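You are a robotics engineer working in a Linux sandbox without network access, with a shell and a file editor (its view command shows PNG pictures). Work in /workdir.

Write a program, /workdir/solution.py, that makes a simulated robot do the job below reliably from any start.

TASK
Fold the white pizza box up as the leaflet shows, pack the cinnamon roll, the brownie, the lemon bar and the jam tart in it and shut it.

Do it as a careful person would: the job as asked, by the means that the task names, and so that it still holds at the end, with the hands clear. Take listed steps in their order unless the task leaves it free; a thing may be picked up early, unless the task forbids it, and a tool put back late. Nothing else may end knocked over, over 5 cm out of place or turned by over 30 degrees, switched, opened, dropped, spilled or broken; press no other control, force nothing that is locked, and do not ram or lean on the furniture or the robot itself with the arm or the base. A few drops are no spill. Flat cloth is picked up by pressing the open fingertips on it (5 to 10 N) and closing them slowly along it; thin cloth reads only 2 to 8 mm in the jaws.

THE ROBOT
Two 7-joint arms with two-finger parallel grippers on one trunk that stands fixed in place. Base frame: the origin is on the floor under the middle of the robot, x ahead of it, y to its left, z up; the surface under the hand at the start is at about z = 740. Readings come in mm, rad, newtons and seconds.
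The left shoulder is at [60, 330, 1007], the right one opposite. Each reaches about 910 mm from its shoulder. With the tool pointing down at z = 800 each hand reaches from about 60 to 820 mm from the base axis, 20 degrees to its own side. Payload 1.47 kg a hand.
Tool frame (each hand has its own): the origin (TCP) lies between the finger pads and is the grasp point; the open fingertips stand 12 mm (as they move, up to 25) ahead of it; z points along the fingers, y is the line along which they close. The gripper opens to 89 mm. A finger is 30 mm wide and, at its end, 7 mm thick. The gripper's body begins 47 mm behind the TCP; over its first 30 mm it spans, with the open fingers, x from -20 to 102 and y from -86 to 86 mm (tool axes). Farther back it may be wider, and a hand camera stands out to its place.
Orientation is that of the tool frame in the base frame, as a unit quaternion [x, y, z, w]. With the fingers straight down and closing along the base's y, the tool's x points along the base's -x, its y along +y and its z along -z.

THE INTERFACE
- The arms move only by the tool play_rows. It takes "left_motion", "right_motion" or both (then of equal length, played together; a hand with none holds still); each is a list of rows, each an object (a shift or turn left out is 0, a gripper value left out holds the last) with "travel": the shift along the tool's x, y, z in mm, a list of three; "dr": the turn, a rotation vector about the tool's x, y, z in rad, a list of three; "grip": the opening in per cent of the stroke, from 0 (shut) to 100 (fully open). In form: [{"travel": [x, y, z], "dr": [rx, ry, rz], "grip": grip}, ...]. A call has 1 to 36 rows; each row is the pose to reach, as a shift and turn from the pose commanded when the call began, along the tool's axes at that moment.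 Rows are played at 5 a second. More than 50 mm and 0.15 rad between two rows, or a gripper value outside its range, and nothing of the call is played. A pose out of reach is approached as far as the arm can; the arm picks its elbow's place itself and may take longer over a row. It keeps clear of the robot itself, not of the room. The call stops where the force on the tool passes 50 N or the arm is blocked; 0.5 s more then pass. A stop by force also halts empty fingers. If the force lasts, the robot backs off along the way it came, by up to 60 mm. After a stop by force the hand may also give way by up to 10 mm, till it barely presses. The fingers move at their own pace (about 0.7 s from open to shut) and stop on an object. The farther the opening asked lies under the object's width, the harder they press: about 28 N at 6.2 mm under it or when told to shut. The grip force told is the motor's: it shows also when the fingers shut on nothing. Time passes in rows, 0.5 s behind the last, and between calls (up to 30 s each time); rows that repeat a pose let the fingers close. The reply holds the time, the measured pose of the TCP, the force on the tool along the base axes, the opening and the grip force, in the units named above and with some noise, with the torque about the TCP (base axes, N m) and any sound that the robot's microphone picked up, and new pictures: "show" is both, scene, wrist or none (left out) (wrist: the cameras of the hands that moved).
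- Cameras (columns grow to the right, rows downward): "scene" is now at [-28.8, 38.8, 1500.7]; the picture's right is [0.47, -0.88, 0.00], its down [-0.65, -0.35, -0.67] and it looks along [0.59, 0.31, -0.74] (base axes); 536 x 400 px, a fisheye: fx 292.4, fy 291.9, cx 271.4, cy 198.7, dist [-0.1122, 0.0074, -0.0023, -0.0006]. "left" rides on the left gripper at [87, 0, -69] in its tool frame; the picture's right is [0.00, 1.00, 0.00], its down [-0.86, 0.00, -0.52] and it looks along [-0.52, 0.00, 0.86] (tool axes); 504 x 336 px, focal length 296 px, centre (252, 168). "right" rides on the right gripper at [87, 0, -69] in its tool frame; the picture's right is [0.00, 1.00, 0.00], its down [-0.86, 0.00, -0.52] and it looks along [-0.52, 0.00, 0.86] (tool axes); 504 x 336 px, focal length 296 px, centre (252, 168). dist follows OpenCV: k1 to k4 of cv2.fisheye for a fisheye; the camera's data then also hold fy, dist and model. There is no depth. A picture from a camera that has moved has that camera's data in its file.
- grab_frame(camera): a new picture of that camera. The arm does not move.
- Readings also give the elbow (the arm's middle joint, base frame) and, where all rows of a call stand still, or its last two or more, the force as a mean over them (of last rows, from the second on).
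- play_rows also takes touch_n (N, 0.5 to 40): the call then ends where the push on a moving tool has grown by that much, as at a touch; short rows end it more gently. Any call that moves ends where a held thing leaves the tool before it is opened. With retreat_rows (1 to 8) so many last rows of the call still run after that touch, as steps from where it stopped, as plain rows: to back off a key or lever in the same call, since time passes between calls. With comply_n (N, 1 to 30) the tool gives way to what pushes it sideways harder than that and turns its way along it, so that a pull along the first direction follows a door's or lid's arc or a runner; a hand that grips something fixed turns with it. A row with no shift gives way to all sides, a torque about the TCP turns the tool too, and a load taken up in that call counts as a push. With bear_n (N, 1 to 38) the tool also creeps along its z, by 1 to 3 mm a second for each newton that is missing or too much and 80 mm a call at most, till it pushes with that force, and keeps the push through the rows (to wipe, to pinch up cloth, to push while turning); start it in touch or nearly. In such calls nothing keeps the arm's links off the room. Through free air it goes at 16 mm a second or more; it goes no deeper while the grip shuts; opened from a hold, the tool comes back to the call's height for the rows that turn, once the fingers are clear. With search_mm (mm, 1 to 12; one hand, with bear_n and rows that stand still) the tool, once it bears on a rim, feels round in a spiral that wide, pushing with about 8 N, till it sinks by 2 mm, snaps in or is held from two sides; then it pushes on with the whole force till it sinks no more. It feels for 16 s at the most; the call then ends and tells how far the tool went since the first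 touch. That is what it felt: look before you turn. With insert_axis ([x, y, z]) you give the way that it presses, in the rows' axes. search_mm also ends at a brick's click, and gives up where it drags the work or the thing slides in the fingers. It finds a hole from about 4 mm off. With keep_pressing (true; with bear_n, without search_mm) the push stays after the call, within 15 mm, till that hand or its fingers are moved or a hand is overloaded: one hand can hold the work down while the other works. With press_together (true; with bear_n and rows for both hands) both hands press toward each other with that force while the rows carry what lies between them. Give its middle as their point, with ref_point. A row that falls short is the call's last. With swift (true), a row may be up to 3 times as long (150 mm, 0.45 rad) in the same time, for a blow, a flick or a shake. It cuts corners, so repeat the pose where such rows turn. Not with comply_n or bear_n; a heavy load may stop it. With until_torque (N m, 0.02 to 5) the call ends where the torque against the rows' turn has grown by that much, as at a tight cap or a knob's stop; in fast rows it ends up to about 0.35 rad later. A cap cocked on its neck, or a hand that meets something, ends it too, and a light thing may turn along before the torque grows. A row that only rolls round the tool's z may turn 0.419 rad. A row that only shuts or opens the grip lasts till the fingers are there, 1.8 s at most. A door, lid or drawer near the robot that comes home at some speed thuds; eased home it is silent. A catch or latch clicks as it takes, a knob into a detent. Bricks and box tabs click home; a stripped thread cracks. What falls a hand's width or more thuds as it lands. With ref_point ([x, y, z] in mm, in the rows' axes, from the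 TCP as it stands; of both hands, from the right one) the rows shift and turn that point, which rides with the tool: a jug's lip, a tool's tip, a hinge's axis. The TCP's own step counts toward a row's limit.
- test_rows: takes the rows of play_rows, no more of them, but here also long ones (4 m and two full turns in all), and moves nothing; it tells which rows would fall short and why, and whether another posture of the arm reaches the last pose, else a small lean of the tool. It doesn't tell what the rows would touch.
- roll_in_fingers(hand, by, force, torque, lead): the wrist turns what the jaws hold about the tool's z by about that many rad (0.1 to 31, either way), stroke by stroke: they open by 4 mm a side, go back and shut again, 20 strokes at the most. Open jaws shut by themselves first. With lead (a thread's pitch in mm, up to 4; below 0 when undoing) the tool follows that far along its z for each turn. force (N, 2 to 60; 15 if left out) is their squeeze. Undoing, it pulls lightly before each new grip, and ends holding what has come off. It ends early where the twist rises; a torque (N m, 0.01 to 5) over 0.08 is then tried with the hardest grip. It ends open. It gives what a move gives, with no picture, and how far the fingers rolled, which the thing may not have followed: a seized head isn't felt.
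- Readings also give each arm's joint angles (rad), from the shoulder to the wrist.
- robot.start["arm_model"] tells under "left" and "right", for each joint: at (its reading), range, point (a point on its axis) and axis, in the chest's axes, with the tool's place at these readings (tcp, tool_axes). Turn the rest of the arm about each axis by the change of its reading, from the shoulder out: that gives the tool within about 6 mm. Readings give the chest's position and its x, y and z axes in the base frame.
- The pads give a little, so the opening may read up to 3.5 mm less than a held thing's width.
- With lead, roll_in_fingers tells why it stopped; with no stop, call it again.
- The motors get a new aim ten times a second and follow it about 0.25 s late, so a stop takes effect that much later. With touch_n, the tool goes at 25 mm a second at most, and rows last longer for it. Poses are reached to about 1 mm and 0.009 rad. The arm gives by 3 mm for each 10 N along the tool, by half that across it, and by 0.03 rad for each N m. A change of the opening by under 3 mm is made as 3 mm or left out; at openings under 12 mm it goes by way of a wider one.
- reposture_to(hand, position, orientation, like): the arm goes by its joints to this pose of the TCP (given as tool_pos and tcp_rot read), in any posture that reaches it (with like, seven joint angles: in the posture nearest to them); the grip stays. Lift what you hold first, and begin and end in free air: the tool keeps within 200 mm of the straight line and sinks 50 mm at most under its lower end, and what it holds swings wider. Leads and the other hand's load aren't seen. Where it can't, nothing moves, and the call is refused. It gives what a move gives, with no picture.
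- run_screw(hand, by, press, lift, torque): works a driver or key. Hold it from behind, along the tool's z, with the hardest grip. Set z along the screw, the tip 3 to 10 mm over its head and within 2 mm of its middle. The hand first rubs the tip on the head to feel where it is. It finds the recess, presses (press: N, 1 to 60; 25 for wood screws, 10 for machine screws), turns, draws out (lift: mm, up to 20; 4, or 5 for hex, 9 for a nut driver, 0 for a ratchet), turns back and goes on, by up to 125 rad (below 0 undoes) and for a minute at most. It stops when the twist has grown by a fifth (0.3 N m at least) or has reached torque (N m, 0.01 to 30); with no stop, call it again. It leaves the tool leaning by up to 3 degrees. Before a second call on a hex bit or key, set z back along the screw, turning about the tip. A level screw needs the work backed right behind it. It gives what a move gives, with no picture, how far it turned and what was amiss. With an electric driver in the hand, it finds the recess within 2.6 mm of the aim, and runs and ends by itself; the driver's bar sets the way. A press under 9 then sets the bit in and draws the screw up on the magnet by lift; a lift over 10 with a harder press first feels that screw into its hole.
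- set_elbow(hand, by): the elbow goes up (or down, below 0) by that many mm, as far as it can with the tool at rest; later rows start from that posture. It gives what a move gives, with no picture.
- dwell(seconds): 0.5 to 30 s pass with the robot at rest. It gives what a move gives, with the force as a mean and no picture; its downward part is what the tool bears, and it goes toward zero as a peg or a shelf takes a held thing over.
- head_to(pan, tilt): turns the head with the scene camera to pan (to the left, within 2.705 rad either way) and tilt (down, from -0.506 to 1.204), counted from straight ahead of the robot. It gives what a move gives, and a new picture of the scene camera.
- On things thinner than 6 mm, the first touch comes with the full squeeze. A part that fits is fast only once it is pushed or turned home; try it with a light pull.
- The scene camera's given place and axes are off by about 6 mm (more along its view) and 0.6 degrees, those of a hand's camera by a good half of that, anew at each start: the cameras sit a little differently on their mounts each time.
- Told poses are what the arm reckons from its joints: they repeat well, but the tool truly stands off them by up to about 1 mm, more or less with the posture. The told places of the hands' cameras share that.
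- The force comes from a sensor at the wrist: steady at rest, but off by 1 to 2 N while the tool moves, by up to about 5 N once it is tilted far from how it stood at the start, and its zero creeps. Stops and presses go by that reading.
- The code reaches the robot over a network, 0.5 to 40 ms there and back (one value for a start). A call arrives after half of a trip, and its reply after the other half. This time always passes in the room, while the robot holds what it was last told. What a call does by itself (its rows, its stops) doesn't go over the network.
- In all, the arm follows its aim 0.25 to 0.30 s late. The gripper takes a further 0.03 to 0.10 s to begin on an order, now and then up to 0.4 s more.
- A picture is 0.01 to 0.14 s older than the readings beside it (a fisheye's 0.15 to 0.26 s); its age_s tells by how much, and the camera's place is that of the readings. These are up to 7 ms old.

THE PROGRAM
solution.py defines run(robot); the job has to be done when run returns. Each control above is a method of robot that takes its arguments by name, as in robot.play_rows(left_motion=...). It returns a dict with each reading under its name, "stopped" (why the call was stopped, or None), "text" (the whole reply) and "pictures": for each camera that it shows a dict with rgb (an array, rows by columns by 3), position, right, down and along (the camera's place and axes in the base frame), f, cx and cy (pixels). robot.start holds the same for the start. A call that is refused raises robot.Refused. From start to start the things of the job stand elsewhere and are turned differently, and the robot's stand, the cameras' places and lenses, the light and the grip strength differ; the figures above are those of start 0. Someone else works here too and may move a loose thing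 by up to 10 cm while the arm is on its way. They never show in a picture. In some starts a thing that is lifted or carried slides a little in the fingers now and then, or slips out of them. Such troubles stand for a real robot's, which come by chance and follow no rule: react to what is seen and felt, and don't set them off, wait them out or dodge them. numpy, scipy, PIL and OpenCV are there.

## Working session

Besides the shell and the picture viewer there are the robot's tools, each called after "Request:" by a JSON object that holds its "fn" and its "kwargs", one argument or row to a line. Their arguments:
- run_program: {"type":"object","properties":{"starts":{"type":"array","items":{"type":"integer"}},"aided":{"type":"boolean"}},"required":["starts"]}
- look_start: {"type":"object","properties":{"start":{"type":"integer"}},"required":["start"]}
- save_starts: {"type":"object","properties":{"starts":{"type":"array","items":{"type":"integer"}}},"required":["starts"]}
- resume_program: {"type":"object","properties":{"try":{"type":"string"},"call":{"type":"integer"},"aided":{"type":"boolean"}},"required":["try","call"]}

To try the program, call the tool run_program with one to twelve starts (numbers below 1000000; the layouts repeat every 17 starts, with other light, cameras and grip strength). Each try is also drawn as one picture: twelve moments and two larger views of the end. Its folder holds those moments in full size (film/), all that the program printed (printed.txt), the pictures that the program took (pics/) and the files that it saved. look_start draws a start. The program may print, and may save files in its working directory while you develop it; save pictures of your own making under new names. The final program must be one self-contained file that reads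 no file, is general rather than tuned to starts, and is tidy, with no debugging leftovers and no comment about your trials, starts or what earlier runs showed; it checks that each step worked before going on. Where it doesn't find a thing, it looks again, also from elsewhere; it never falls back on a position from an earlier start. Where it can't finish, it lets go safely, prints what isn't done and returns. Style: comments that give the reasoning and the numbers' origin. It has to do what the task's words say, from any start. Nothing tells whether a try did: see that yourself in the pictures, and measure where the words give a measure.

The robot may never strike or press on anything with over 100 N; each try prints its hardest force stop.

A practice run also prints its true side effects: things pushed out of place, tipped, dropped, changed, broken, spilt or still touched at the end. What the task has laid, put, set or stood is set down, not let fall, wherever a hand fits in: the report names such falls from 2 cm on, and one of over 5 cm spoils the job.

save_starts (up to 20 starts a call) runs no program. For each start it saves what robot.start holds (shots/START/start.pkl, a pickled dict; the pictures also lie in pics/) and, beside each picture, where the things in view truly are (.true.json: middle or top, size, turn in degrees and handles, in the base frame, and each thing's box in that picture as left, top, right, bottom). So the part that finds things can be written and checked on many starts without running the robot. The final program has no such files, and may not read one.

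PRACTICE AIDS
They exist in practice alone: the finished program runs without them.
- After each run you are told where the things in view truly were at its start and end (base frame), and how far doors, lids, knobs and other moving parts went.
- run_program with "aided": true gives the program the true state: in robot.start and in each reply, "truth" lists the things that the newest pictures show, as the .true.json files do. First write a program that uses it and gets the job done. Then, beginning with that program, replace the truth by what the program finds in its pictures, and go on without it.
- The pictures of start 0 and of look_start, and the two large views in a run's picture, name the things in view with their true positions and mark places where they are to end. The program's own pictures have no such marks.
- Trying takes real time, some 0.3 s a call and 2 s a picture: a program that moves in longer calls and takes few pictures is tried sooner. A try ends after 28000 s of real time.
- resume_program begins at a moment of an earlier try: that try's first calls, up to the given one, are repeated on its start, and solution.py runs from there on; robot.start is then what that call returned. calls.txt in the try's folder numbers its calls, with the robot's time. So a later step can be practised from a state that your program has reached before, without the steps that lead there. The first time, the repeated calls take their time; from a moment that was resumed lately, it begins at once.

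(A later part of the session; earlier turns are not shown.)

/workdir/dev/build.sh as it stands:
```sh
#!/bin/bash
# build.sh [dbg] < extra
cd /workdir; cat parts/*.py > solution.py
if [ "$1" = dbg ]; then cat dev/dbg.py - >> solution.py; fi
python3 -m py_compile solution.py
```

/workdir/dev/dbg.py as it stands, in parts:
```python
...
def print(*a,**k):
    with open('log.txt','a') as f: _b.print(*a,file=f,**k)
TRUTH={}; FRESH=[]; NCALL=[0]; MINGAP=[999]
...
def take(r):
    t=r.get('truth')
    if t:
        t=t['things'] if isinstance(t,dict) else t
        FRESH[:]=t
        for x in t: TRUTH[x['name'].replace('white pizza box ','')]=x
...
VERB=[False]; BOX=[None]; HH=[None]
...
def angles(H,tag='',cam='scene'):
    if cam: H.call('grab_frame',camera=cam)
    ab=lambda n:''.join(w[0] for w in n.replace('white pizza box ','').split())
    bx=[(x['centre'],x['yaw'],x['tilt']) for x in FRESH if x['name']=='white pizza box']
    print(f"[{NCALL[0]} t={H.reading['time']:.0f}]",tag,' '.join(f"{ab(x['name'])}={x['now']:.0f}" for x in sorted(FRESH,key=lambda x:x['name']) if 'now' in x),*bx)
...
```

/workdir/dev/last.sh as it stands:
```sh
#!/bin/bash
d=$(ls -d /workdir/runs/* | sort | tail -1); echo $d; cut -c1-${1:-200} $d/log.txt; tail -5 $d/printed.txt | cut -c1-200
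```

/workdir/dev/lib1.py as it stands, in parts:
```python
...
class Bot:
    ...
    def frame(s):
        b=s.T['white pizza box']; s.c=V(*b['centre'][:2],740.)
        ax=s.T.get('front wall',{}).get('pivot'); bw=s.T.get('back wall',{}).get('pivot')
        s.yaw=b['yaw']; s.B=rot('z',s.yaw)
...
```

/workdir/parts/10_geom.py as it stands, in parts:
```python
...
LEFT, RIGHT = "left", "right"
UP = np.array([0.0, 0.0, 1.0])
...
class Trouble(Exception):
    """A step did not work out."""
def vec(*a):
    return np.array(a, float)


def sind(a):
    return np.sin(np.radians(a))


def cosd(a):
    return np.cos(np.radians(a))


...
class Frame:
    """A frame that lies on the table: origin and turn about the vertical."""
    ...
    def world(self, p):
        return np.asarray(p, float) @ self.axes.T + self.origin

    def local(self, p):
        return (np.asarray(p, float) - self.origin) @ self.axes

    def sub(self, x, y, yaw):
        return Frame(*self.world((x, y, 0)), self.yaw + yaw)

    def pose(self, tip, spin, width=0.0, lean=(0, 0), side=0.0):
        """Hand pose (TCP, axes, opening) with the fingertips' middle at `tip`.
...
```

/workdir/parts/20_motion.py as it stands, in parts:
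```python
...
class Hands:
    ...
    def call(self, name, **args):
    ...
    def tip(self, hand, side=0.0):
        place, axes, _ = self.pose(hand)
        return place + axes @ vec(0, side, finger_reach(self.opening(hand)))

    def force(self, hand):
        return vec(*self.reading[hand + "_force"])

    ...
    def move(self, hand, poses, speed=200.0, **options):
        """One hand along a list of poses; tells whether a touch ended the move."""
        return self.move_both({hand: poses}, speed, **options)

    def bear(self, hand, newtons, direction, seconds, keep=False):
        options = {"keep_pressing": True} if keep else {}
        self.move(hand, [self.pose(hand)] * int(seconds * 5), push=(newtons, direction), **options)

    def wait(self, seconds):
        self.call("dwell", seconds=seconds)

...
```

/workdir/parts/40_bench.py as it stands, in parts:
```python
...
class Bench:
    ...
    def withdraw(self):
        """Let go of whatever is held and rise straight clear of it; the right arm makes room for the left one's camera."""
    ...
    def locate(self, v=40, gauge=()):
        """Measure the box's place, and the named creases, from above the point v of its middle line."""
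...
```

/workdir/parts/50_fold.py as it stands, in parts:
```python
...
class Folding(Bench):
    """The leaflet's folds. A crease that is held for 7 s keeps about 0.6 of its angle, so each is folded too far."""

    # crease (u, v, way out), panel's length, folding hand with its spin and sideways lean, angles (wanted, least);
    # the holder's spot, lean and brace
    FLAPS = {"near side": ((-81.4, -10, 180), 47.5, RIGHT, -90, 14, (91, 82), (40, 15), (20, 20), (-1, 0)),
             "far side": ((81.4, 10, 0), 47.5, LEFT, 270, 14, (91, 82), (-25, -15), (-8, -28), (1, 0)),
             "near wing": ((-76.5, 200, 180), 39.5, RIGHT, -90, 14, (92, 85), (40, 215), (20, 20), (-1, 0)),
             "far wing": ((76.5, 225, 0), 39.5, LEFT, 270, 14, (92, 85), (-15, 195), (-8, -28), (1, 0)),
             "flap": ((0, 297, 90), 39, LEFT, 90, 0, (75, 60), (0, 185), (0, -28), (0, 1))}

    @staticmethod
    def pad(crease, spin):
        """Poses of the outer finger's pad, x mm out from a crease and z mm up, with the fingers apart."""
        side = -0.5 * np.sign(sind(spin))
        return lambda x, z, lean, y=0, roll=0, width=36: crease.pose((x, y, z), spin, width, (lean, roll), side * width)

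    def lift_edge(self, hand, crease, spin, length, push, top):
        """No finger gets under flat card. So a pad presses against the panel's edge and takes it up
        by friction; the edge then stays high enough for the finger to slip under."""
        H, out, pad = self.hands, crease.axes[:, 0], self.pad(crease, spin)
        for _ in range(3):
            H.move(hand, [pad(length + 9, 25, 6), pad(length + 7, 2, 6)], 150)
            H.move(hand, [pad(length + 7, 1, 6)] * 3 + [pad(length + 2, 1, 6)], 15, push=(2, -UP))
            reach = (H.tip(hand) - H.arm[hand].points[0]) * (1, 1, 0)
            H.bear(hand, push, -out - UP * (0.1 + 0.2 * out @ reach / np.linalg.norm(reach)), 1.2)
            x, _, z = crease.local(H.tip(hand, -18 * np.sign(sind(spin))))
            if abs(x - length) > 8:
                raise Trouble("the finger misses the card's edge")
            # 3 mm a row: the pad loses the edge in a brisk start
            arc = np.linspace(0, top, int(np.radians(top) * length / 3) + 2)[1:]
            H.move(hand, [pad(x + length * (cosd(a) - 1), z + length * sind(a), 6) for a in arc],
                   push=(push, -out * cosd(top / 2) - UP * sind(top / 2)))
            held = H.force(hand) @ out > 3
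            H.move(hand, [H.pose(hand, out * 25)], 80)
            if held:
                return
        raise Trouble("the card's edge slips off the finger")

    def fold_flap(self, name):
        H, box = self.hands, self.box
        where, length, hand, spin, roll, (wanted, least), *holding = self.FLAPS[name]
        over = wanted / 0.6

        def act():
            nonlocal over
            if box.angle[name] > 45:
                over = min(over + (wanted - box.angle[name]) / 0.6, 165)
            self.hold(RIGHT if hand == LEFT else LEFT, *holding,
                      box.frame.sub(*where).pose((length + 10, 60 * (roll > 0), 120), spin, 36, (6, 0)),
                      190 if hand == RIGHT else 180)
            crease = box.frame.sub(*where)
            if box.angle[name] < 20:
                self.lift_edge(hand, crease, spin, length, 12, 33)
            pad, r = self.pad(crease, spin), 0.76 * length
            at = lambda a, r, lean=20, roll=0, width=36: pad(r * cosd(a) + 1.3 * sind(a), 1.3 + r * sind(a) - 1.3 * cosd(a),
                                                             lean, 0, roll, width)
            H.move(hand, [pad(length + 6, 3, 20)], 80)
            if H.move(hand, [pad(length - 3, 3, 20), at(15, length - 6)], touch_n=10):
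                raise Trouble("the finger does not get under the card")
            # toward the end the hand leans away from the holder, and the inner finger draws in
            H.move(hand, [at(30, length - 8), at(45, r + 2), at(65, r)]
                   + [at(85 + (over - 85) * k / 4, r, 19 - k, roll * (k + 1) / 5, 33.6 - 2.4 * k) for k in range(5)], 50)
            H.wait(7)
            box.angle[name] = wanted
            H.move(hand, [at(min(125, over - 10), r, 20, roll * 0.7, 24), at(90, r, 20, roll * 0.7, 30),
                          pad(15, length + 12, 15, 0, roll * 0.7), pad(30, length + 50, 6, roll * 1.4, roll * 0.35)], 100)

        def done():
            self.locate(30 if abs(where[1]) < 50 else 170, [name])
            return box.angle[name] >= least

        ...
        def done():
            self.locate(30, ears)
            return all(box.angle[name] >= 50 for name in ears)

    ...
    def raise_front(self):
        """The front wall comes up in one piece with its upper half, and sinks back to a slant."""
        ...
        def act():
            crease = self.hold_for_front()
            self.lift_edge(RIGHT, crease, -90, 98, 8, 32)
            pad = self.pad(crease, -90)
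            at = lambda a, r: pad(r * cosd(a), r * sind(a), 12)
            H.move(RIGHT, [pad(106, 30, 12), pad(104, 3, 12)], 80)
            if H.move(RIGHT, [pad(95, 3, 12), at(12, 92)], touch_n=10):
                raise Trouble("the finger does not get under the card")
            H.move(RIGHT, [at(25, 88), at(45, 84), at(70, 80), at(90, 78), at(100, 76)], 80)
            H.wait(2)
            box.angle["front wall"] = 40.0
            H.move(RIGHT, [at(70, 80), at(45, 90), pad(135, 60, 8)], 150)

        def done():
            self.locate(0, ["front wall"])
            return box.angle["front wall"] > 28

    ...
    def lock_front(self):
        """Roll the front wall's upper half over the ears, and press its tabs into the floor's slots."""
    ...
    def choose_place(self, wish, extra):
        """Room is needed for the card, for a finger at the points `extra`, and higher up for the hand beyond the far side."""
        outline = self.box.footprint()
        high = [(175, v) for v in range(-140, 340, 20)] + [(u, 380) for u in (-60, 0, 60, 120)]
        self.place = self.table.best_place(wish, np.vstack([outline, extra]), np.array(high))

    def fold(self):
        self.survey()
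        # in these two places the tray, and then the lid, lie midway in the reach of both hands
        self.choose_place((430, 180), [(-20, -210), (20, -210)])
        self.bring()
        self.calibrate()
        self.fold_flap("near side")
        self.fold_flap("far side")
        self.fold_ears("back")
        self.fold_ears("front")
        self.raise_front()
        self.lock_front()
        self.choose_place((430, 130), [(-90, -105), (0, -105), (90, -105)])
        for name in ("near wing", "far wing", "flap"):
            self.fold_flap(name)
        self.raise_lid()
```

Request:
{"fn": "resume_program", "kwargs": {
  "try": "runs/044_start4",
  "call": 236,
  "aided": true
}}

```text
start 4: the program ran to its end; ended at 537 s after 90 calls; force stops 0; side effects: bakebox is still touched; picture: runs/045_start4/film.png
truly, at the start (base frame, mm): white pizza box middle [411.0, 188.0, 741.0], turned 171.0 degrees; cinnamon roll middle [561.0, -176.0, 758.0], turned 3.0 degrees; white pizza box inside top [411.0, 186.0, 743.0], turned 171.0 degrees; brownie middle [637.0, -258.0, 755.0], turned 8.0 degrees; lemon bar middle [566.0, -262.0, 755.0], turned -1.0 degrees; jam tart middle [633.0, -172.0, 754.0], turned 3.0 degrees; baking tin middle [599.0, -217.0, 744.0], turned 3.0 degrees; white pizza box back wall middle [394.0, 79.0, 741.0], turned to -0.0 degrees (shut 90.0, open 0.0); white pizza box left side middle [515.0, 171.0, 741.0], turned to 0.0 degrees (shut 90.0, open 0.0); white pizza box left back ear middle [498.0, 63.0, 741.0], turned to 0.0 degrees (shut 90.0, open 0.0); white pizza box right side middle [307.0, 204.0, 741.0], turned to -0.0 degrees (shut 90.0, open 0.0); white pizza box right back ear middle [290.0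, 96.0, 741.0], turned to 0.0 degrees (shut 90.0, open 0.0); white pizza box front wall middle [429.0, 297.0, 741.0], turned to -0.0 degrees (shut 90.0, open 0.0); white pizza box lid middle [377.0, -25.0, 741.0], turned to -0.0 degrees (shut 90.0, open 0.0); white pizza box left lid wing middle [471.0, -43.0, 741.0], turned to 0.0 degrees (shut 90.0, open 0.0); white pizza box left front ear middle [533.0, 282.0, 741.0], turned to -0.0 degrees (shut 90.0, open 0.0)
truly, at the end (base frame, mm): white pizza box middle [445.0, 176.0, 741.0], turned 0.0 degrees; cinnamon roll middle [561.0, -176.0, 758.0], turned 3.0 degrees; white pizza box inside top [445.0, 178.0, 743.0], turned 0.0 degrees; brownie middle [637.0, -258.0, 755.0], turned 8.0 degrees; lemon bar middle [566.0, -262.0, 755.0], turned -1.0 degrees; jam tart middle [633.0, -172.0, 754.0], turned 3.0 degrees; white pizza box inner wall middle [446.0, 12.0, 743.0], turned to 0.8 degrees (shut 90.0, open 0.0); white pizza box back wall middle [444.0, 286.0, 742.0], turned to 0.0 degrees (shut 90.0, open 0.0); white pizza box wall top middle [446.0, 39.0, 742.0], turned to 0.7 degrees (shut 90.0, open 0.0); white pizza box left back ear middle [384.0, 264.0, 769.0], turned to 79.1 degrees (shut 90.0, open 0.0); white pizza box front wall middle [445.0, 66.0, 742.0], turned to 0.6 degrees (shut 90.0, open 0.0); white pizza box left side middle [359.0, 175.0, 765.0], turned to 79.5 degrees (shut 90.0, open 0.0); white pizza box right side middle [532.0, 176.0, 765.0], turned to 76.8 degrees (shut 90.0, open 0.0); white pizza box left front ear middle [388.0, 87.0, 770.0], turned to 80.2 degrees (shut 90.0, open 0.0); white pizza box right front ear middle [504.0, 89.0, 771.0], turned to 82.2 degrees (shut 90.0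, open 0.0); white pizza box lid middle [443.0, 391.0, 742.0], turned to -0.0 degrees (shut 90.0, open 0.0)
truly, parts that move: white pizza box back wall turns from 90 (shut) to 0 (open) degrees: -0 at the start, -0 to -0 on the way, 0 at the end; white pizza box left side turns from 90 (shut) to 0 (open) degrees: 0 at the start, -0.1 to 144.5 on the way, 79.5 at the end; white pizza box left back ear turns from 90 (shut) to 0 (open) degrees: 0 at the start, -23.4 to 145 on the way, 79.1 at the end; white pizza box right side turns from 90 (shut) to 0 (open) degrees: -0 at the start, -0.1 to 142.2 on the way, 76.8 at the end; white pizza box right back ear turns from 90 (shut) to 0 (open) degrees: 0 at the start, -16.9 to 143.5 on the way, 80 at the end; white pizza box front wall turns from 90 (shut) to 0 (open) degrees: -0 at the start, -0 to 10.6 on the way, 0.6 at the end; white pizza box lid turns from 90 (shut) to 0 (open) degrees: -0 at the start, -0 to 0.1 on the way, -0 at the end; white pizza box left lid wing turns from 90 (shut) to 0 (open) degrees: 0 at the start, 0 to 0.1 on the way, 0.1 at the end
```

```bash
cd /workdir && dev/last.sh 160
```

```text
/workdir/runs/045_start4
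8 9 16 3 98 6 0 x,z 98.6 0.8 [ 7.  -0.8  5.7] -> [8.4 0.1 0.8] [97.2 -0.1 12.3]
      [2.9, 3.9, 3.6]
8 9 4 3 98 6 0 x,z 99.1 0.7 [ 7.3 -1.4  5.7] -> [7.8 1.  0.6] [97.8  0.2 12.4]
      [4.8, 3.6, 3.0]
8 20 16 3 98 6 0 x,z 99.6 0.9 [ 7.  -1.3  5.7] -> [7.2 0.9 1.2] [93.2  0.4 31.1]
      [9.8, 9.9, 8.9]
8 20 4 3 98 6 0 x,z 99.6 0.8 [ 7.6 -1.5  5.6] -> [6.9 0.7 1.3] [93.1  0.3 31.8]
      [9.7, 9.4, 8.6]
12 9 16 3 98 6 0 x,z 99.5 0.8 [11.1 -1.   7. ] -> [12.8  0.2  1.5] [98.1  0.1 11.5]
      [0.9, 5.3, 5.3]
8 9 16 3 98 6 0 x,z 100.1 1.0 [ 7.4 -1.1  5.6] -> [8.4 1.1 0.6] [98.9 -0.2 12.3]
      [4.8, 3.5, 3.0]
8 9 4 3 98 6 0 x,z 100.2 1.1 [ 7.1 -1.2  5.8] -> [7.6 1.2 0.3] [99.  -0.2 13.3]
      [4.6, 3.8, 3.3]
8 20 16 3 98 6 0 x,z 100.4 0.8 [ 7.4 -0.8  5.6] -> [ 7.8 -0.4  1.8] [93.6 -0.5 31.3]
      [9.7, 10.2, 9.3]
8 20 4 3 98 6 0 x,z 100.5 0.6 [ 7.4 -0.6  5.8] -> [5.7 0.7 0.7] [93.8 -0.1 32.6]
      [10.1, 9.4, 8.6]
12 9 16 3 98 6 0 x,z 100.1 1.0 [11.2 -1.4  7. ] -> [13.   0.1  1.5] [98.6  0.2 11.1]
      [0.9, 5.2, 5.2]
8 9 16 3 98 6 0 x,z 100.5 0.8 [ 8.  -1.2  6. ] -> [8.7 1.2 0.4] [99.1 -0.2 12.4]
      [4.5, 3.8, 3.3]
8 9 4 3 98 6 0 x,z 100.6 0.7 [ 7.4 -1.2  5.7] -> [7.4 0.8 0.7] [99.2 -0.3 13.1]
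      [4.5, 3.7, 3.2]
8 20 16 3 98 6 0 x,z 100.6 0.8 [ 7.  -1.1  5.6] -> [7.4 0.4 1.7] [94.  -0.  31.7]
      [10.6, 9.6, 8.6]
8 20 4 3 98 6 0 x,z 100.8 0.9 [ 7.3 -1.3  5.8] -> [6.5 1.1 1.2] [94.2  0.2 31.3]
      [9.6, 9.4, 8.5]
12 9 16 3 98 6 0 x,z 100.1 0.8 [11.2 -1.7  7.1] -> [12.6  0.5  1.6] [98.5  0.5 12. ]
      [1.0, 5.6, 5.5]
```

```bash
cd /workdir && python3 - <<'EOF'
p='parts/50_fold.py'; s=open(p).read()
a=s.index('    def lift_edge'); b=s.index('    def fold_flap')
s=s[:a]+'''    def lift_edge(self, hand, crease, spin, length, push):
        """No finger gets under flat card. So a pad presses against the panel's edge and takes it up by
        friction, to 22 degrees. From there on the edge slides up a leaning finger, which so gets under it."""
        H, out, pad = self.hands, crease.axes[:, 0], self.pad(crease, spin)
        for _ in range(3):
            H.move(hand, [pad(length + 9, 25, 6), pad(length + 7, 2, 6)], 150)
            H.move(hand, [pad(length + 7, 1, 6)] * 3 + [pad(length + 2, 1, 6)], 15, push=(2, -UP))
            reach = (H.tip(hand) - H.arm[hand].points[0]) * (1, 1, 0)
            H.bear(hand, push, -out - UP * (0.1 + 0.2 * out @ reach / np.linalg.norm(reach)), 1.2)
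            x, _, z = crease.local(H.tip(hand, -18 * np.sign(sind(spin))))
            if abs(x - length) > 8:
                raise Trouble("the finger misses the card's edge")
            # under 3 mm a row: the pad loses the edge in a brisk start
            arc = np.linspace(0, 22, int(np.radians(22) * length / 3) + 2)[1:]
            H.move(hand, [pad(x + length * (cosd(a) - 1), z + length * sind(a), 6) for a in arc], push=(push, -out - 0.25 * UP))
            if H.force(hand) @ out > 3:
                return
            H.move(hand, [H.pose(hand, out * 25)], 80)
        raise Trouble("the card's edge slips off the finger")

'''+s[b:]
old=s[s.index("            if box.angle[name] < 20:\n                self.lift_edge"):s.index("            H.wait(7)\n            box.angle[name] = wanted")]
new='''            pad, r = self.pad(crease, spin), 0.76 * length
            at = lambda a, r, lean=20, roll=0, width=36: pad(r * cosd(a) + 1.3 * sind(a), 1.3 + r * sind(a) - 1.3 * cosd(a),
                                                             lean, 0, roll, width)
            if box.angle[name] < 30:
                self.lift_edge(hand, crease, spin, length, 12)
                H.move(hand, [at(26, length - 1, 13), at(30, length - 3)], 20)
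            else:
                H.move(hand, [pad(length + 15, 30, 20), pad(length + 8, 8, 20), at(18, length - 6)], 80)
            # toward the end the hand leans away from the holder, and the inner finger draws in
            H.move(hand, [at(37, length - 6), at(47, r + 2), at(65, r)]
                   + [at(85 + (over - 85) * k / 4, r, 19 - k, roll * (k + 1) / 5, 33.6 - 2.4 * k) for k in range(5)], 50)
'''
s=s.replace(old,new)
s=s.replace("60 * (roll > 0), 120)","60 * np.sign(roll), 120)")
s=s.replace('''"near wing": ((-76.5, 200, 180), 39.5, RIGHT, -90, 14, (92, 85), (40, 215), (20, 20), (-1, 0)),''',
            '''"near wing": ((-76.5, 225, 180), 39.5, LEFT, 90, -14, (92, 85), (20, 180), (12, -28), (-1, 0)),''')
s=s.replace("(92, 85), (-15, 195), (-8, -28), (1, 0))","(92, 85), (-15, 180), (-8, -28), (1, 0))")
s=s.replace("(75, 60), (0, 185), (0, -28), (0, 1))","(75, 60), (0, 180), (0, -28), (0, 1))")
s=s.replace("(91, 82), (40, 15)","(92, 80), (40, 15)").replace("(91, 82), (-25, -15)","(93, 80), (-25, -15)")
old=s[s.index("            self.lift_edge(RIGHT, crease, -90, 98, 8, 32)"):s.index("        def done():\n            self.locate(0, [\"front wall\"])")]
new='''            pad = self.pad(crease, -90)
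            at = lambda a, r, lean: pad(r * cosd(a), r * sind(a), lean)
            self.lift_edge(RIGHT, crease, -90, 98, 8)
            H.move(RIGHT, [at(25, 97, 14), at(28, 95, 22), at(31, 92, 28)], 25)
            # the lower the finger pushes, the less the two upper creases bend along
            H.move(RIGHT, [at(37, 82, 30), at(48, 66, 28), at(62, 50, 20), at(76, 42, 12), at(88, 40, 6)], 60)
            H.wait(5)
            box.angle["front wall"] = 36.0
            H.move(RIGHT, [at(65, 48, 18), at(35, 75, 30), pad(125, 35, 20), pad(135, 70, 8)], 150)

'''
s=s.replace(old,new)
s=s.replace('return box.angle["front wall"] > 28','return box.angle["front wall"] > 20')
s=s.replace('''        self.choose_place((430, 130), [(-90, -105), (0, -105), (90, -105)])
''','''        # the right hand has to reach the tray's far corner with its fingers straight down
        if np.linalg.norm((self.place.world((35, 40, 0)) - self.hands.arm[RIGHT].points[0])[:2]) > 690:
            self.choose_place((430, 135), [(-90, -105), (0, -105), (90, -105)])
''')
s=s.replace("        # in these two places the tray, and then the lid, lie midway in the reach of both hands\n","        # there the tray lies midway in the reach of both hands\n")
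open(p,'w').write(s)
EOF
cat > dev/x46.py <<'EOF'
def setup(robot,frame,**ang):
    take(robot.start); J=Folding(robot); H=J.hands
    J.box.frame=J.place=BOX[0]=Frame(*frame[:2],740,frame[2])
    for n in J.box.angle:
        for k,a in ang.items():
            if n.replace(' ','_').endswith(k): J.box.angle[n]=float(a)
    class T: 
        edge=150
        def room(s,p,high=False): return np.full(np.shape(p)[:-1],500.)
    J.table=T()
    return J,H
EOF
cat dev/x46.py - > dev/r.py <<'EOF'
def run(robot):
    J,H=setup(robot,(444.4,179.1,0.6),side=79,ear=81)
    H.asked={LEFT:0,RIGHT:36}; J.braced[LEFT]=vec(0,-5,0); VERB[0]=True
    _w=H.wait
    def w(s):
        _w(s)
        if s>1: angles(H,'held',RIGHT); angles(H,'held')
    H.wait=w
    J.withdraw()
    try:
        J.raise_front(); angles(H,'raised'); J.lock_front()
    except Trouble as t: print('TROUBLE',t)
    angles(H,'end')
EOF
dev/build.sh dbg < dev/r.py
```

```text
(no output)
```

Request:
{"fn": "resume_program", "kwargs": {
  "try": "runs/044_start4",
  "call": 236,
  "aided": true
}}

```text
start 4: the program ran to its end; ended at 558 s after 85 calls; force stops 0; side effects: none; picture: runs/046_start4/film.png
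truly, at the start (base frame, mm): white pizza box middle [411.0, 188.0, 741.0], turned 171.0 degrees; cinnamon roll middle [561.0, -176.0, 758.0], turned 3.0 degrees; white pizza box inside top [411.0, 186.0, 743.0], turned 171.0 degrees; brownie middle [637.0, -258.0, 755.0], turned 8.0 degrees; lemon bar middle [566.0, -262.0, 755.0], turned -1.0 degrees; jam tart middle [633.0, -172.0, 754.0], turned 3.0 degrees; baking tin middle [599.0, -217.0, 744.0], turned 3.0 degrees; white pizza box back wall middle [394.0, 79.0, 741.0], turned to -0.0 degrees (shut 90.0, open 0.0); white pizza box left side middle [515.0, 171.0, 741.0], turned to 0.0 degrees (shut 90.0, open 0.0); white pizza box left back ear middle [498.0, 63.0, 741.0], turned to 0.0 degrees (shut 90.0, open 0.0); white pizza box right side middle [307.0, 204.0, 741.0], turned to -0.0 degrees (shut 90.0, open 0.0); white pizza box right back ear middle [290.0, 96.0, 741.0], turned to 0.0 degrees (shut 90.0, open 0.0); white pizza box front wall middle [429.0, 297.0, 741.0], turned to -0.0 degrees (shut 90.0, open 0.0); white pizza box lid middle [377.0, -25.0, 741.0], turned to -0.0 degrees (shut 90.0, open 0.0); white pizza box left lid wing middle [471.0, -43.0, 741.0], turned to 0.0 degrees (shut 90.0, open 0.0); white pizza box left front ear middle [533.0, 282.0, 741.0], turned to -0.0 degrees (shut 90.0, open 0.0)
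truly, at the end (base frame, mm): white pizza box middle [441.0, 174.0, 742.0], turned 0.0 degrees; cinnamon roll middle [561.0, -176.0, 758.0], turned 3.0 degrees; white pizza box inside top [441.0, 176.0, 743.0], turned 0.0 degrees; brownie middle [637.0, -258.0, 755.0], turned 8.0 degrees; lemon bar middle [566.0, -262.0, 755.0], turned -1.0 degrees; jam tart middle [633.0, -172.0, 754.0], turned 3.0 degrees; white pizza box left side middle [356.0, 174.0, 765.0], turned to 79.5 degrees (shut 90.0, open 0.0); white pizza box left front ear middle [385.0, 86.0, 770.0], turned to 80.2 degrees (shut 90.0, open 0.0); white pizza box left back ear middle [381.0, 262.0, 769.0], turned to 79.1 degrees (shut 90.0, open 0.0); white pizza box right front ear middle [501.0, 88.0, 771.0], turned to 82.2 degrees (shut 90.0, open 0.0); white pizza box right side middle [528.0, 175.0, 765.0], turned to 76.9 degrees (shut 90.0, open 0.0); white pizza box right back ear middle [502.0, 263.0, 770.0], turned to 80.0 degrees (shut 90.0, open 0.0); white pizza box front wall middle [442.0, 64.0, 742.0], turned to 0.4 degrees (shut 90.0, open 0.0); white pizza box back wall middle [441.0, 285.0, 741.0], turned to -0.0 degrees (shut 90.0, open 0.0); white pizza box wall top middle [442.0, 37.0, 742.0], turned to -0.3 degrees (shut 90.0, open 0.0); white pizza box inner wall middle [443.0, 11.0, 742.0], turned to -0.2 degrees (shut 90.0, open 0.0)
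truly, parts that move: white pizza box back wall turns from 90 (shut) to 0 (open) degrees: -0 at the start, -0 to -0 on the way, -0 at the end; white pizza box left side turns from 90 (shut) to 0 (open) degrees: 0 at the start, 0 to 79.5 on the way, 79.5 at the end; white pizza box left back ear turns from 90 (shut) to 0 (open) degrees: 0 at the start, 0 to 79.2 on the way, 79.1 at the end; white pizza box right side turns from 90 (shut) to 0 (open) degrees: -0 at the start, -0 to 76.9 on the way, 76.9 at the end; white pizza box right back ear turns from 90 (shut) to 0 (open) degrees: 0 at the start, 0 to 80 on the way, 80 at the end; white pizza box front wall turns from 90 (shut) to 0 (open) degrees: -0 at the start, -0 to 10.9 on the way, 0.4 at the end; white pizza box lid turns from 90 (shut) to 0 (open) degrees: -0 at the start, -0 to -0 on the way, 0 at the end; white pizza box left lid wing turns from 90 (shut) to 0 (open) degrees: 0 at the start, 0 to 0.1 on the way, 0.1 at the end
```

```bash
cd /workdir && dev/last.sh 260 | grep -v "withdraw\|park\|look:\| hold:\|touch_down" | sed -E 's/gap ([0-9-]+) l tip (\[[^]]*\]) F (\[[^]]*\]) w [0-9.]+ g [0-9]+/\1 LF \3/'
```

```text
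/workdir/runs/046_start4
     11 w:1071 t=440 160 LF [-1.6  9.6 26.2] 
[11 t=440] hold q=0.75 [442.9 175.1] 0.7 err [ 1.6 -2.7] -0.1 ns=84/80 nfe=80/80 nbe=81/79 fs=79/77 ffe=81/82 fbe=81/80
     12 lift_edge:755 t=442 138 LF [-1.3  8.8 26.1] r tip [   0.5 -174.1    4.2] F [ 0.5 -0.4  0.5] w 36.0 g 0 
     13 lift_edge:756 t=444 132 LF [-1.5  8.9 25.9] r tip [  -0.3 -168.4    2.8] F [ 0.8 -1.7  2.4] w 36.0 g 1 
     14 lift_edge:758 t=446 126 LF [-1.2  8.5 25.7] r tip [  -0.2 -163.8    2.7] F [ 0.3 -6.5  3.6] w 37.1 g 3 
     15 lift_edge:764 t=449 122 LF [-1.1  8.6 25.2] r tip [   0.  -155.4   38. ] F [ 0.4 -6.9  1.3] w 37.1 g 3 
     16 act:841 t=450 140 LF [-1.5  8.5 26.1] r tip [  -0.4 -145.5   57.1] F [ 0.1 -0.1 -0.4] w 36.0 g 0 
     17 act:843 t=453 38 LF [-1.4  7.9 26.1] r tip [  0.4 -69.7  41.8] F [ 0.1 -0.5  0.3] w 36.0 g 0 
     18 w:1071 t=458 37 LF [-1.   6.8 25.3] 
[18 t=458] held bw=0 fw=0 iw=-0 lbe=79 lfe=80 ls=80 rbe=80 rfe=82 rs=77 wt=-0 ([441.0, 176.0, 741.0], 1.0, 0)
[18 t=458] held bw=0 fw=0 iw=-0 lbe=79 lfe=80 llw=0 ls=80 l=-0 rbe=80 rfe=82 rs=77 wt=-0 ([441.0, 176.0, 741.0], 1.0, 0)
     19 act:846 t=460 176 LF [-0.8  6.5 25. ] r tip [   0.1 -203.4   73.1] F [ 0.4 -0.6  0.3] w 36.0 g 0 
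     26 w:1071 t=470 gap 423 
[26 t=470] locate q=0.73 [442.7 182.4] 0.4 err [2.1 5.2] -0.1 fw=9/0 ns=76/80 nfe=76/80 nbe=81/79 fs=76/77 ffe=79/82 fbe=82/80
[26 t=470] locate q=0.75 [442.7 181.7] 0.5 err [2.1 4.5] -0.0 fw=8/0 ns=76/80 nfe=74/80 nbe=80/79 fs=76/77 ffe=79/82 fbe=80/80
[26 t=470] locate q=0.75 [442.7 181.7] 0.5 err [2.1 4.5] -0.0 fw=8/0 ns=76/80 nfe=74/80 nbe=80/79 fs=76/77 ffe=79/82 fbe=80/80
     34 w:1071 t=485 160 LF [-1.6 10.2 26.3] 
[34 t=485] hold q=0.81 [437.5 173.2] 0.4 err [-3.9 -3.2] 0.1 fw=-5/0 ns=91/80 nfe=74/80 nbe=80/79 fs=75/77 ffe=79/82 fbe=80/80
     35 lift_edge:755 t=486 142 LF [-0.1  8.1 23.5] r tip [   0.4 -174.     3.6] F [ 0.2 -0.4  0.6] w 36.0 g 0 
     36 lift_edge:756 t=488 137 LF [-1.   8.7 25.9] r tip [  -0.2 -168.7    2.7] F [ 0.7 -1.5  2.4] w 36.4 g 1 
     37 lift_edge:758 t=490 130 LF [-0.8  8.5 25.5] r tip [  -0.4 -163.6    2.7] F [-1.2 -7.5  5.1] w 37.4 g 4 
     38 lift_edge:764 t=493 125 LF [-0.8  8.6 25.6] r tip [  -0.6 -155.6   36.6] F [-0.9 -7.   1.2] w 37.1 g 4 
     39 act:841 t=494 144 LF [-0.9  8.2 25.6] r tip [   0.6 -145.3   58.9] F [ 0.   0.  -0.1] w 36.0 g 0 
     40 act:843 t=497 41 LF [-1.   7.8 25.8] r tip [ -0.2 -69.7  40.9] F [ 0.4 -0.3  0.3] w 36.0 g 0 
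     41 w:1071 t=502 40 LF [-0.5  6.7 25.3] 
[41 t=502] held bw=0 fw=0 iw=-0 lbe=79 lfe=80 ls=80 l=-0 rbe=80 rfe=82 rlw=0 rs=77 wt=-0 ([441.0, 175.0, 741.0], 1.0, 0)
[41 t=502] held bw=0 fw=0 iw=-0 lbe=79 lfe=80 ls=80 l=-0 rbe=80 rfe=82 rlw=0 rs=77 wt=-0 ([441.0, 175.0, 741.0], 1.0, 0)
     42 act:846 t=505 181 LF [ 0.2  6.7 24.3] r tip [   0.1 -204.8   71.9] F [ 0.4 -0.4 -0.2] w 36.0 g 0 
     49 w:1071 t=514 gap 421 
[49 t=514] locate q=0.75 [442.6 180.4] 0.4 err [2.2 4.8] 0.0 fw=9/0 ns=76/80 nfe=71/80 nbe=81/79 fs=76/77 ffe=77/82 fbe=82/80
[49 t=514] locate q=0.76 [442.6 179.8] 0.4 err [2.2 4.2] 0.0 fw=8/0 ns=76/80 nfe=72/80 nbe=79/79 fs=76/77 ffe=74/82 fbe=80/80
[49 t=514] locate q=0.76 [442.6 179.8] 0.4 err [2.2 4.2] 0.0 fw=8/0 ns=76/80 nfe=72/80 nbe=79/79 fs=76/77 ffe=74/82 fbe=80/80
     57 w:1071 t=527 158 LF [-1.8  9.4 24.3] 
[57 t=527] hold q=0.86 [437.8 172.1] 0.4 err [-3.8 -2.9] -0.1 fw=-5/0 ns=91/80 nfe=72/80 nbe=79/79 fs=76/77 ffe=74/82 fbe=80/80
     58 lift_edge:755 t=529 140 LF [-0.9  8.1 23.2] r tip [  -0.3 -173.3    3.1] F [ 0.4 -0.3  0.2] w 36.0 g 0 
     59 lift_edge:756 t=531 136 LF [-1.3  7.9 23.7] r tip [   0.7 -169.6    2.7] F [ 0.2 -1.7  2.7] w 36.0 g 1 
     60 lift_edge:758 t=532 128 LF [-1.   7.8 23.5] r tip [   0.7 -163.6    2.5] F [-0.8 -7.6  4.9] w 37.4 g 3 
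     61 lift_edge:764 t=536 125 LF [-1.2  8.  23.7] r tip [   0.7 -155.8   37.1] F [ 0.8 -7.2  1.4] w 37.1 g 3 
     62 act:841 t=537 143 LF [-2.7  9.  26.7] r tip [  -1.3 -144.9   58. ] F [ 0.1 -0.5 -0.2] w 36.0 g 0 
     63 act:843 t=540 41 LF [-1.   7.  23.6] r tip [  0.2 -70.   41.5] F [ 0.1 -0.4  0.3] w 36.0 g 0 
     64 w:1071 t=545 41 LF [-1.4  6.2 25.5] 
[64 t=545] held bw=0 fw=0 iw=-0 lbe=79 lfe=80 ls=80 l=-0 rbe=80 rfe=82 rlw=0 rs=77 wt=-0 ([442.0, 173.0, 741.0], 0.0, 0)
[64 t=545] held bw=0 fw=0 iw=-0 lbe=79 lfe=80 ls=80 l=-0 rbe=80 rfe=82 rlw=0 rs=77 wt=-0 ([442.0, 173.0, 741.0], 0.0, 0)
     65 act:846 t=547 181 LF [-0.8  6.  24.8] r tip [  -0.  -204.6   71.1] F [ 0.2 -0.7 -0.1] w 36.0 g 0 
     72 w:1071 t=557 gap 420 
[72 t=557] locate q=0.76 [443.8 178.9] 0.3 err [2.4 4.5] -0.0 fw=9/0 ns=76/80 nfe=70/80 nbe=80/79 fs=76/77 ffe=71/82 fbe=81/80
[72 t=557] locate q=0.76 [443.8 178.4] 0.3 err [2.4 4. ] 0.0 fw=8/0 ns=76/80 nfe=71/80 nbe=79/79 fs=76/77 ffe=71/82 fbe=79/80
[72 t=557] locate q=0.76 [443.8 178.4] 0.3 err [2.4 4. ] 0.0 fw=8/0 ns=76/80 nfe=71/80 nbe=79/79 fs=76/77 ffe=71/82 fbe=79/80
TROUBLE Raising the front wall did not work out
[72 t=557] end bw=-0 fw=0 iw=-0 lbe=79 lfe=80 ls=80 rbe=80 rfe=82 rs=77 wt=-0 ([441.0, 174.0, 742.0], 0.0, 0)
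```

```bash
cd /workdir && cat > dev/x45.py <<'EOF'
def run(robot):
    take(robot.start); J=Folding(robot); H=J.hands
    J.box.frame=BOX[0]=Frame(444.4,179.1,740,0.6); H.asked={LEFT:0,RIGHT:36}
    crease=J.box.frame.sub(0,-86.6,-90); hand=RIGHT; length=98
    out,pad=crease.axes[:,0],J.pad(crease,-90)
    def tr():
        H.call('grab_frame',camera=RIGHT); return [round(TRUTH[n]['now'],1) for n in ('front wall','wall top','inner wall') if any(x['name'].endswith(n) for x in FRESH)]
    def trial(push,top,dip,R=51,stay=0,step=3,lean=6):
        H.move(hand, [pad(length + 9, 25, lean), pad(length + 7, 2, lean)], 150)
        H.move(hand, [pad(length + 7, 1, lean)] * 3 + [pad(length + 2, 1, lean)], 15, push=(2, -UP))
        H.bear(hand, push, -out - UP * 0.1, 1.2)
        x, _, z = crease.local(H.tip(hand, 18)); f0=crease.axes.T@H.force(hand)
        arc = list(np.linspace(0, top, int(np.radians(top) * R / step) + 2)[1:])+[top]*stay
        H.move(hand, [pad(x + R * (cosd(a) - 1), z + R * sind(a), lean) for a in arc], push=(push, -out * cosd(dip) - UP * sind(dip)))
        print(push,top,dip,R,stay,'x,z',round(x,1),round(z,1),f0,'->',crease.axes.T@H.force(hand),crease.local(H.tip(hand,18)),tr(),end=' ')
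        H.wait(1); print('1s later',crease.axes.T@H.force(hand),tr(),end=' ')
        H.move(hand, [H.pose(hand, out * 35)], 80); H.wait(1); print('rest',tr())
        H.move(hand,[pad(85,60,6)]); H.move(hand,[pad(85,1,6)],60); H.wait(6); H.move(hand,[pad(85,40,6),pad(110,40,6)]); print('   flattened',tr())
    trial(12,35,18); trial(12,45,22); trial(12,55,27); trial(12,55,27,stay=8); trial(14,65,32,stay=8)
EOF
dev/build.sh dbg < dev/x45.py
```

```text
(no output)
```

Request:
{"fn": "resume_program", "kwargs": {
  "try": "runs/044_start4",
  "call": 236,
  "aided": true
}}

```text
start 4: the program ran to its end; ended at 542 s after 78 calls; force stops 0; side effects: bakebox is still touched; picture: runs/047_start4/film.png
truly, at the start (base frame, mm): white pizza box middle [411.0, 188.0, 741.0], turned 171.0 degrees; cinnamon roll middle [561.0, -176.0, 758.0], turned 3.0 degrees; white pizza box inside top [411.0, 186.0, 743.0], turned 171.0 degrees; brownie middle [637.0, -258.0, 755.0], turned 8.0 degrees; lemon bar middle [566.0, -262.0, 755.0], turned -1.0 degrees; jam tart middle [633.0, -172.0, 754.0], turned 3.0 degrees; baking tin middle [599.0, -217.0, 744.0], turned 3.0 degrees; white pizza box back wall middle [394.0, 79.0, 741.0], turned to -0.0 degrees (shut 90.0, open 0.0); white pizza box left side middle [515.0, 171.0, 741.0], turned to 0.0 degrees (shut 90.0, open 0.0); white pizza box left back ear middle [498.0, 63.0, 741.0], turned to 0.0 degrees (shut 90.0, open 0.0); white pizza box right side middle [307.0, 204.0, 741.0], turned to -0.0 degrees (shut 90.0, open 0.0); white pizza box right back ear middle [290.0, 96.0, 741.0], turned to 0.0 degrees (shut 90.0, open 0.0); white pizza box front wall middle [429.0, 297.0, 741.0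], turned to -0.0 degrees (shut 90.0, open 0.0); white pizza box lid middle [377.0, -25.0, 741.0], turned to -0.0 degrees (shut 90.0, open 0.0); white pizza box left lid wing middle [471.0, -43.0, 741.0], turned to 0.0 degrees (shut 90.0, open 0.0); white pizza box left front ear middle [533.0, 282.0, 741.0], turned to -0.0 degrees (shut 90.0, open 0.0)
truly, at the end (base frame, mm): white pizza box middle [445.0, 176.0, 741.0], turned 1.0 degrees; cinnamon roll middle [561.0, -176.0, 758.0], turned 3.0 degrees; white pizza box inside top [445.0, 178.0, 743.0], turned 1.0 degrees; lemon bar middle [566.0, -262.0, 755.0], turned -1.0 degrees; white pizza box inner wall middle [447.0, 26.0, 767.0], turned to 0.2 degrees (shut 90.0, open 0.0); white pizza box back wall middle [444.0, 286.0, 741.0], turned to 0.0 degrees (shut 90.0, open 0.0); white pizza box left back ear middle [384.0, 263.0, 769.0], turned to 79.2 degrees (shut 90.0, open 0.0); white pizza box right back ear middle [505.0, 264.0, 770.0], turned to 80.0 degrees (shut 90.0, open 0.0); white pizza box wall top middle [447.0, 40.0, 745.0], turned to 57.4 degrees (shut 90.0, open 0.0); white pizza box front wall middle [447.0, 66.0, 741.0], turned to -0.0 degrees (shut 90.0, open 0.0); white pizza box left side middle [359.0, 175.0, 765.0], turned to 79.5 degrees (shut 90.0, open 0.0); white pizza box right side middle [532.0, 177.0, 765.0], turned to 76.8 degrees (shut 90.0, open 0.0); white pizza box left front ear middle [389.0, 87.0, 770.0], turned to 80.3 degrees (shut 90.0, open 0.0); white pizza box right front ear middle [505.0, 89.0, 771.0], turned to 82.3 degrees (shut 90.0, open 0.0); white pizza box lid middle [442.0, 391.0, 741.0], turned to -0.0 degrees (shut 90.0, open 0.0); white pizza box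 left lid wing middle [347.0, 393.0, 742.0], turned to 0.1 degrees (shut 90.0, open 0.0)
truly, parts that move: white pizza box back wall turns from 90 (shut) to 0 (open) degrees: -0 at the start, -0 to -0 on the way, 0 at the end; white pizza box left side turns from 90 (shut) to 0 (open) degrees: 0 at the start, 0 to 79.5 on the way, 79.5 at the end; white pizza box left back ear turns from 90 (shut) to 0 (open) degrees: 0 at the start, 0 to 79.2 on the way, 79.2 at the end; white pizza box right side turns from 90 (shut) to 0 (open) degrees: -0 at the start, -0 to 76.9 on the way, 76.8 at the end; white pizza box right back ear turns from 90 (shut) to 0 (open) degrees: 0 at the start, 0 to 80 on the way, 80 at the end; white pizza box front wall turns from 90 (shut) to 0 (open) degrees: -0 at the start, -0 to 7.9 on the way, -0 at the end; white pizza box lid turns from 90 (shut) to 0 (open) degrees: -0 at the start, -0 to -0 on the way, -0 at the end; white pizza box left lid wing turns from 90 (shut) to 0 (open) degrees: 0 at the start, 0 to 0.1 on the way, 0.1 at the end
```

```bash
cd /workdir && dev/last.sh 260
```

```text
/workdir/runs/047_start4
12 35 18 51 0 x,z 97.8 0.8 [10.8 -2.3  7.4] -> [11.9 -1.   3.3] [90.6  0.3 27.7] [2.1, 14.7, 14.4] 1s later [11.8 -0.9  3.2] [2.1, 14.9, 14.6] rest [0.0, -0.1, 0.1]
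   flattened [0.0, -0.1, 0.1]
12 45 22 51 0 x,z 98.9 1.1 [11.5 -1.6  7.4] -> [9.2 0.2 3.9] [84.7  0.3 35.6] [-0.0, 29.5, 15.0] 1s later [8.9 0.1 4.1] [-0.0, 29.8, 15.0] rest [0.1, 10.8, -0.1]
   flattened [-0.0, 8.8, -1.3]
   !! 26 trial:1068 stopped in row 4 (right hand): the held thing left the tool; the commanded pose is now the measured one
     26 trial:1068 t=474 gap 126 l tip [-0.6 52.6  3.7] F [-1.   6.2 25.4] w 0.0 g 15 r tip [  -1.1 -169.1    3.4] F [ 0.2 -0.4  0.3] w 35.6 g 0 STOP stopped in row 4 (right hand): the held thing left the tool;
12 55 27 51 0 x,z 99.6 0.6 [10.6 -0.9  7.4] -> [4.1 0.9 1.8] [69.5  2.1 38.9] [7.1, 47.1, 12.9] 1s later [4.1 1.  1.7] [7.1, 47.2, 12.9] rest [-0.0, 21.9, 0.8]
   flattened [-0.0, 12.7, -1.3]
   !! 38 trial:1068 stopped in row 4 (right hand): the held thing left the tool; the commanded pose is now the measured one
     38 trial:1068 t=497 gap 126 l tip [-0.4 52.4  3.5] F [ 0.3  6.1 24.7] w 0.0 g 15 r tip [  -0.5 -168.8    4.8] F [ 0.7 -2.8  1.3] w 35.3 g 1 STOP stopped in row 4 (right hand): the held thing left the tool;
12 55 27 51 8 x,z 99.5 1.0 [12.2 -2.5  6.2] -> [5.9 0.3 2.5] [53.6  0.5 30.6] [7.9, 65.4, 11.2] 1s later [5.4 0.4 2.2] [7.8, 66.8, 10.7] rest [3.7, 39.3, 2.9]
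   flattened [-0.0, 15.1, -1.4]
   !! 50 trial:1068 stopped in row 4 (right hand): the held thing left the tool; the commanded pose is now the measured one
     50 trial:1068 t=522 gap 125 l tip [-0.4 52.3  3.5] F [ 0.3  5.5 24.7] w 0.0 g 15 r tip [  -0.6 -168.8    5.3] F [ 0.4 -2.7  1.4] w 35.3 g 2 STOP stopped in row 4 (right hand): the held thing left the tool;
14 65 32 51 8 x,z 99.5 0.8 [12.6 -1.9  6.6] -> [5.  0.  1.7] [34.4  0.4 24.9] [6.6, 118.0, 9.0] 1s later [4.7 0.4 1.7] [6.6, 119.0, 8.5] rest [1.0, 66.7, 1.6]
   flattened [-0.0, 57.4, 0.2]
```

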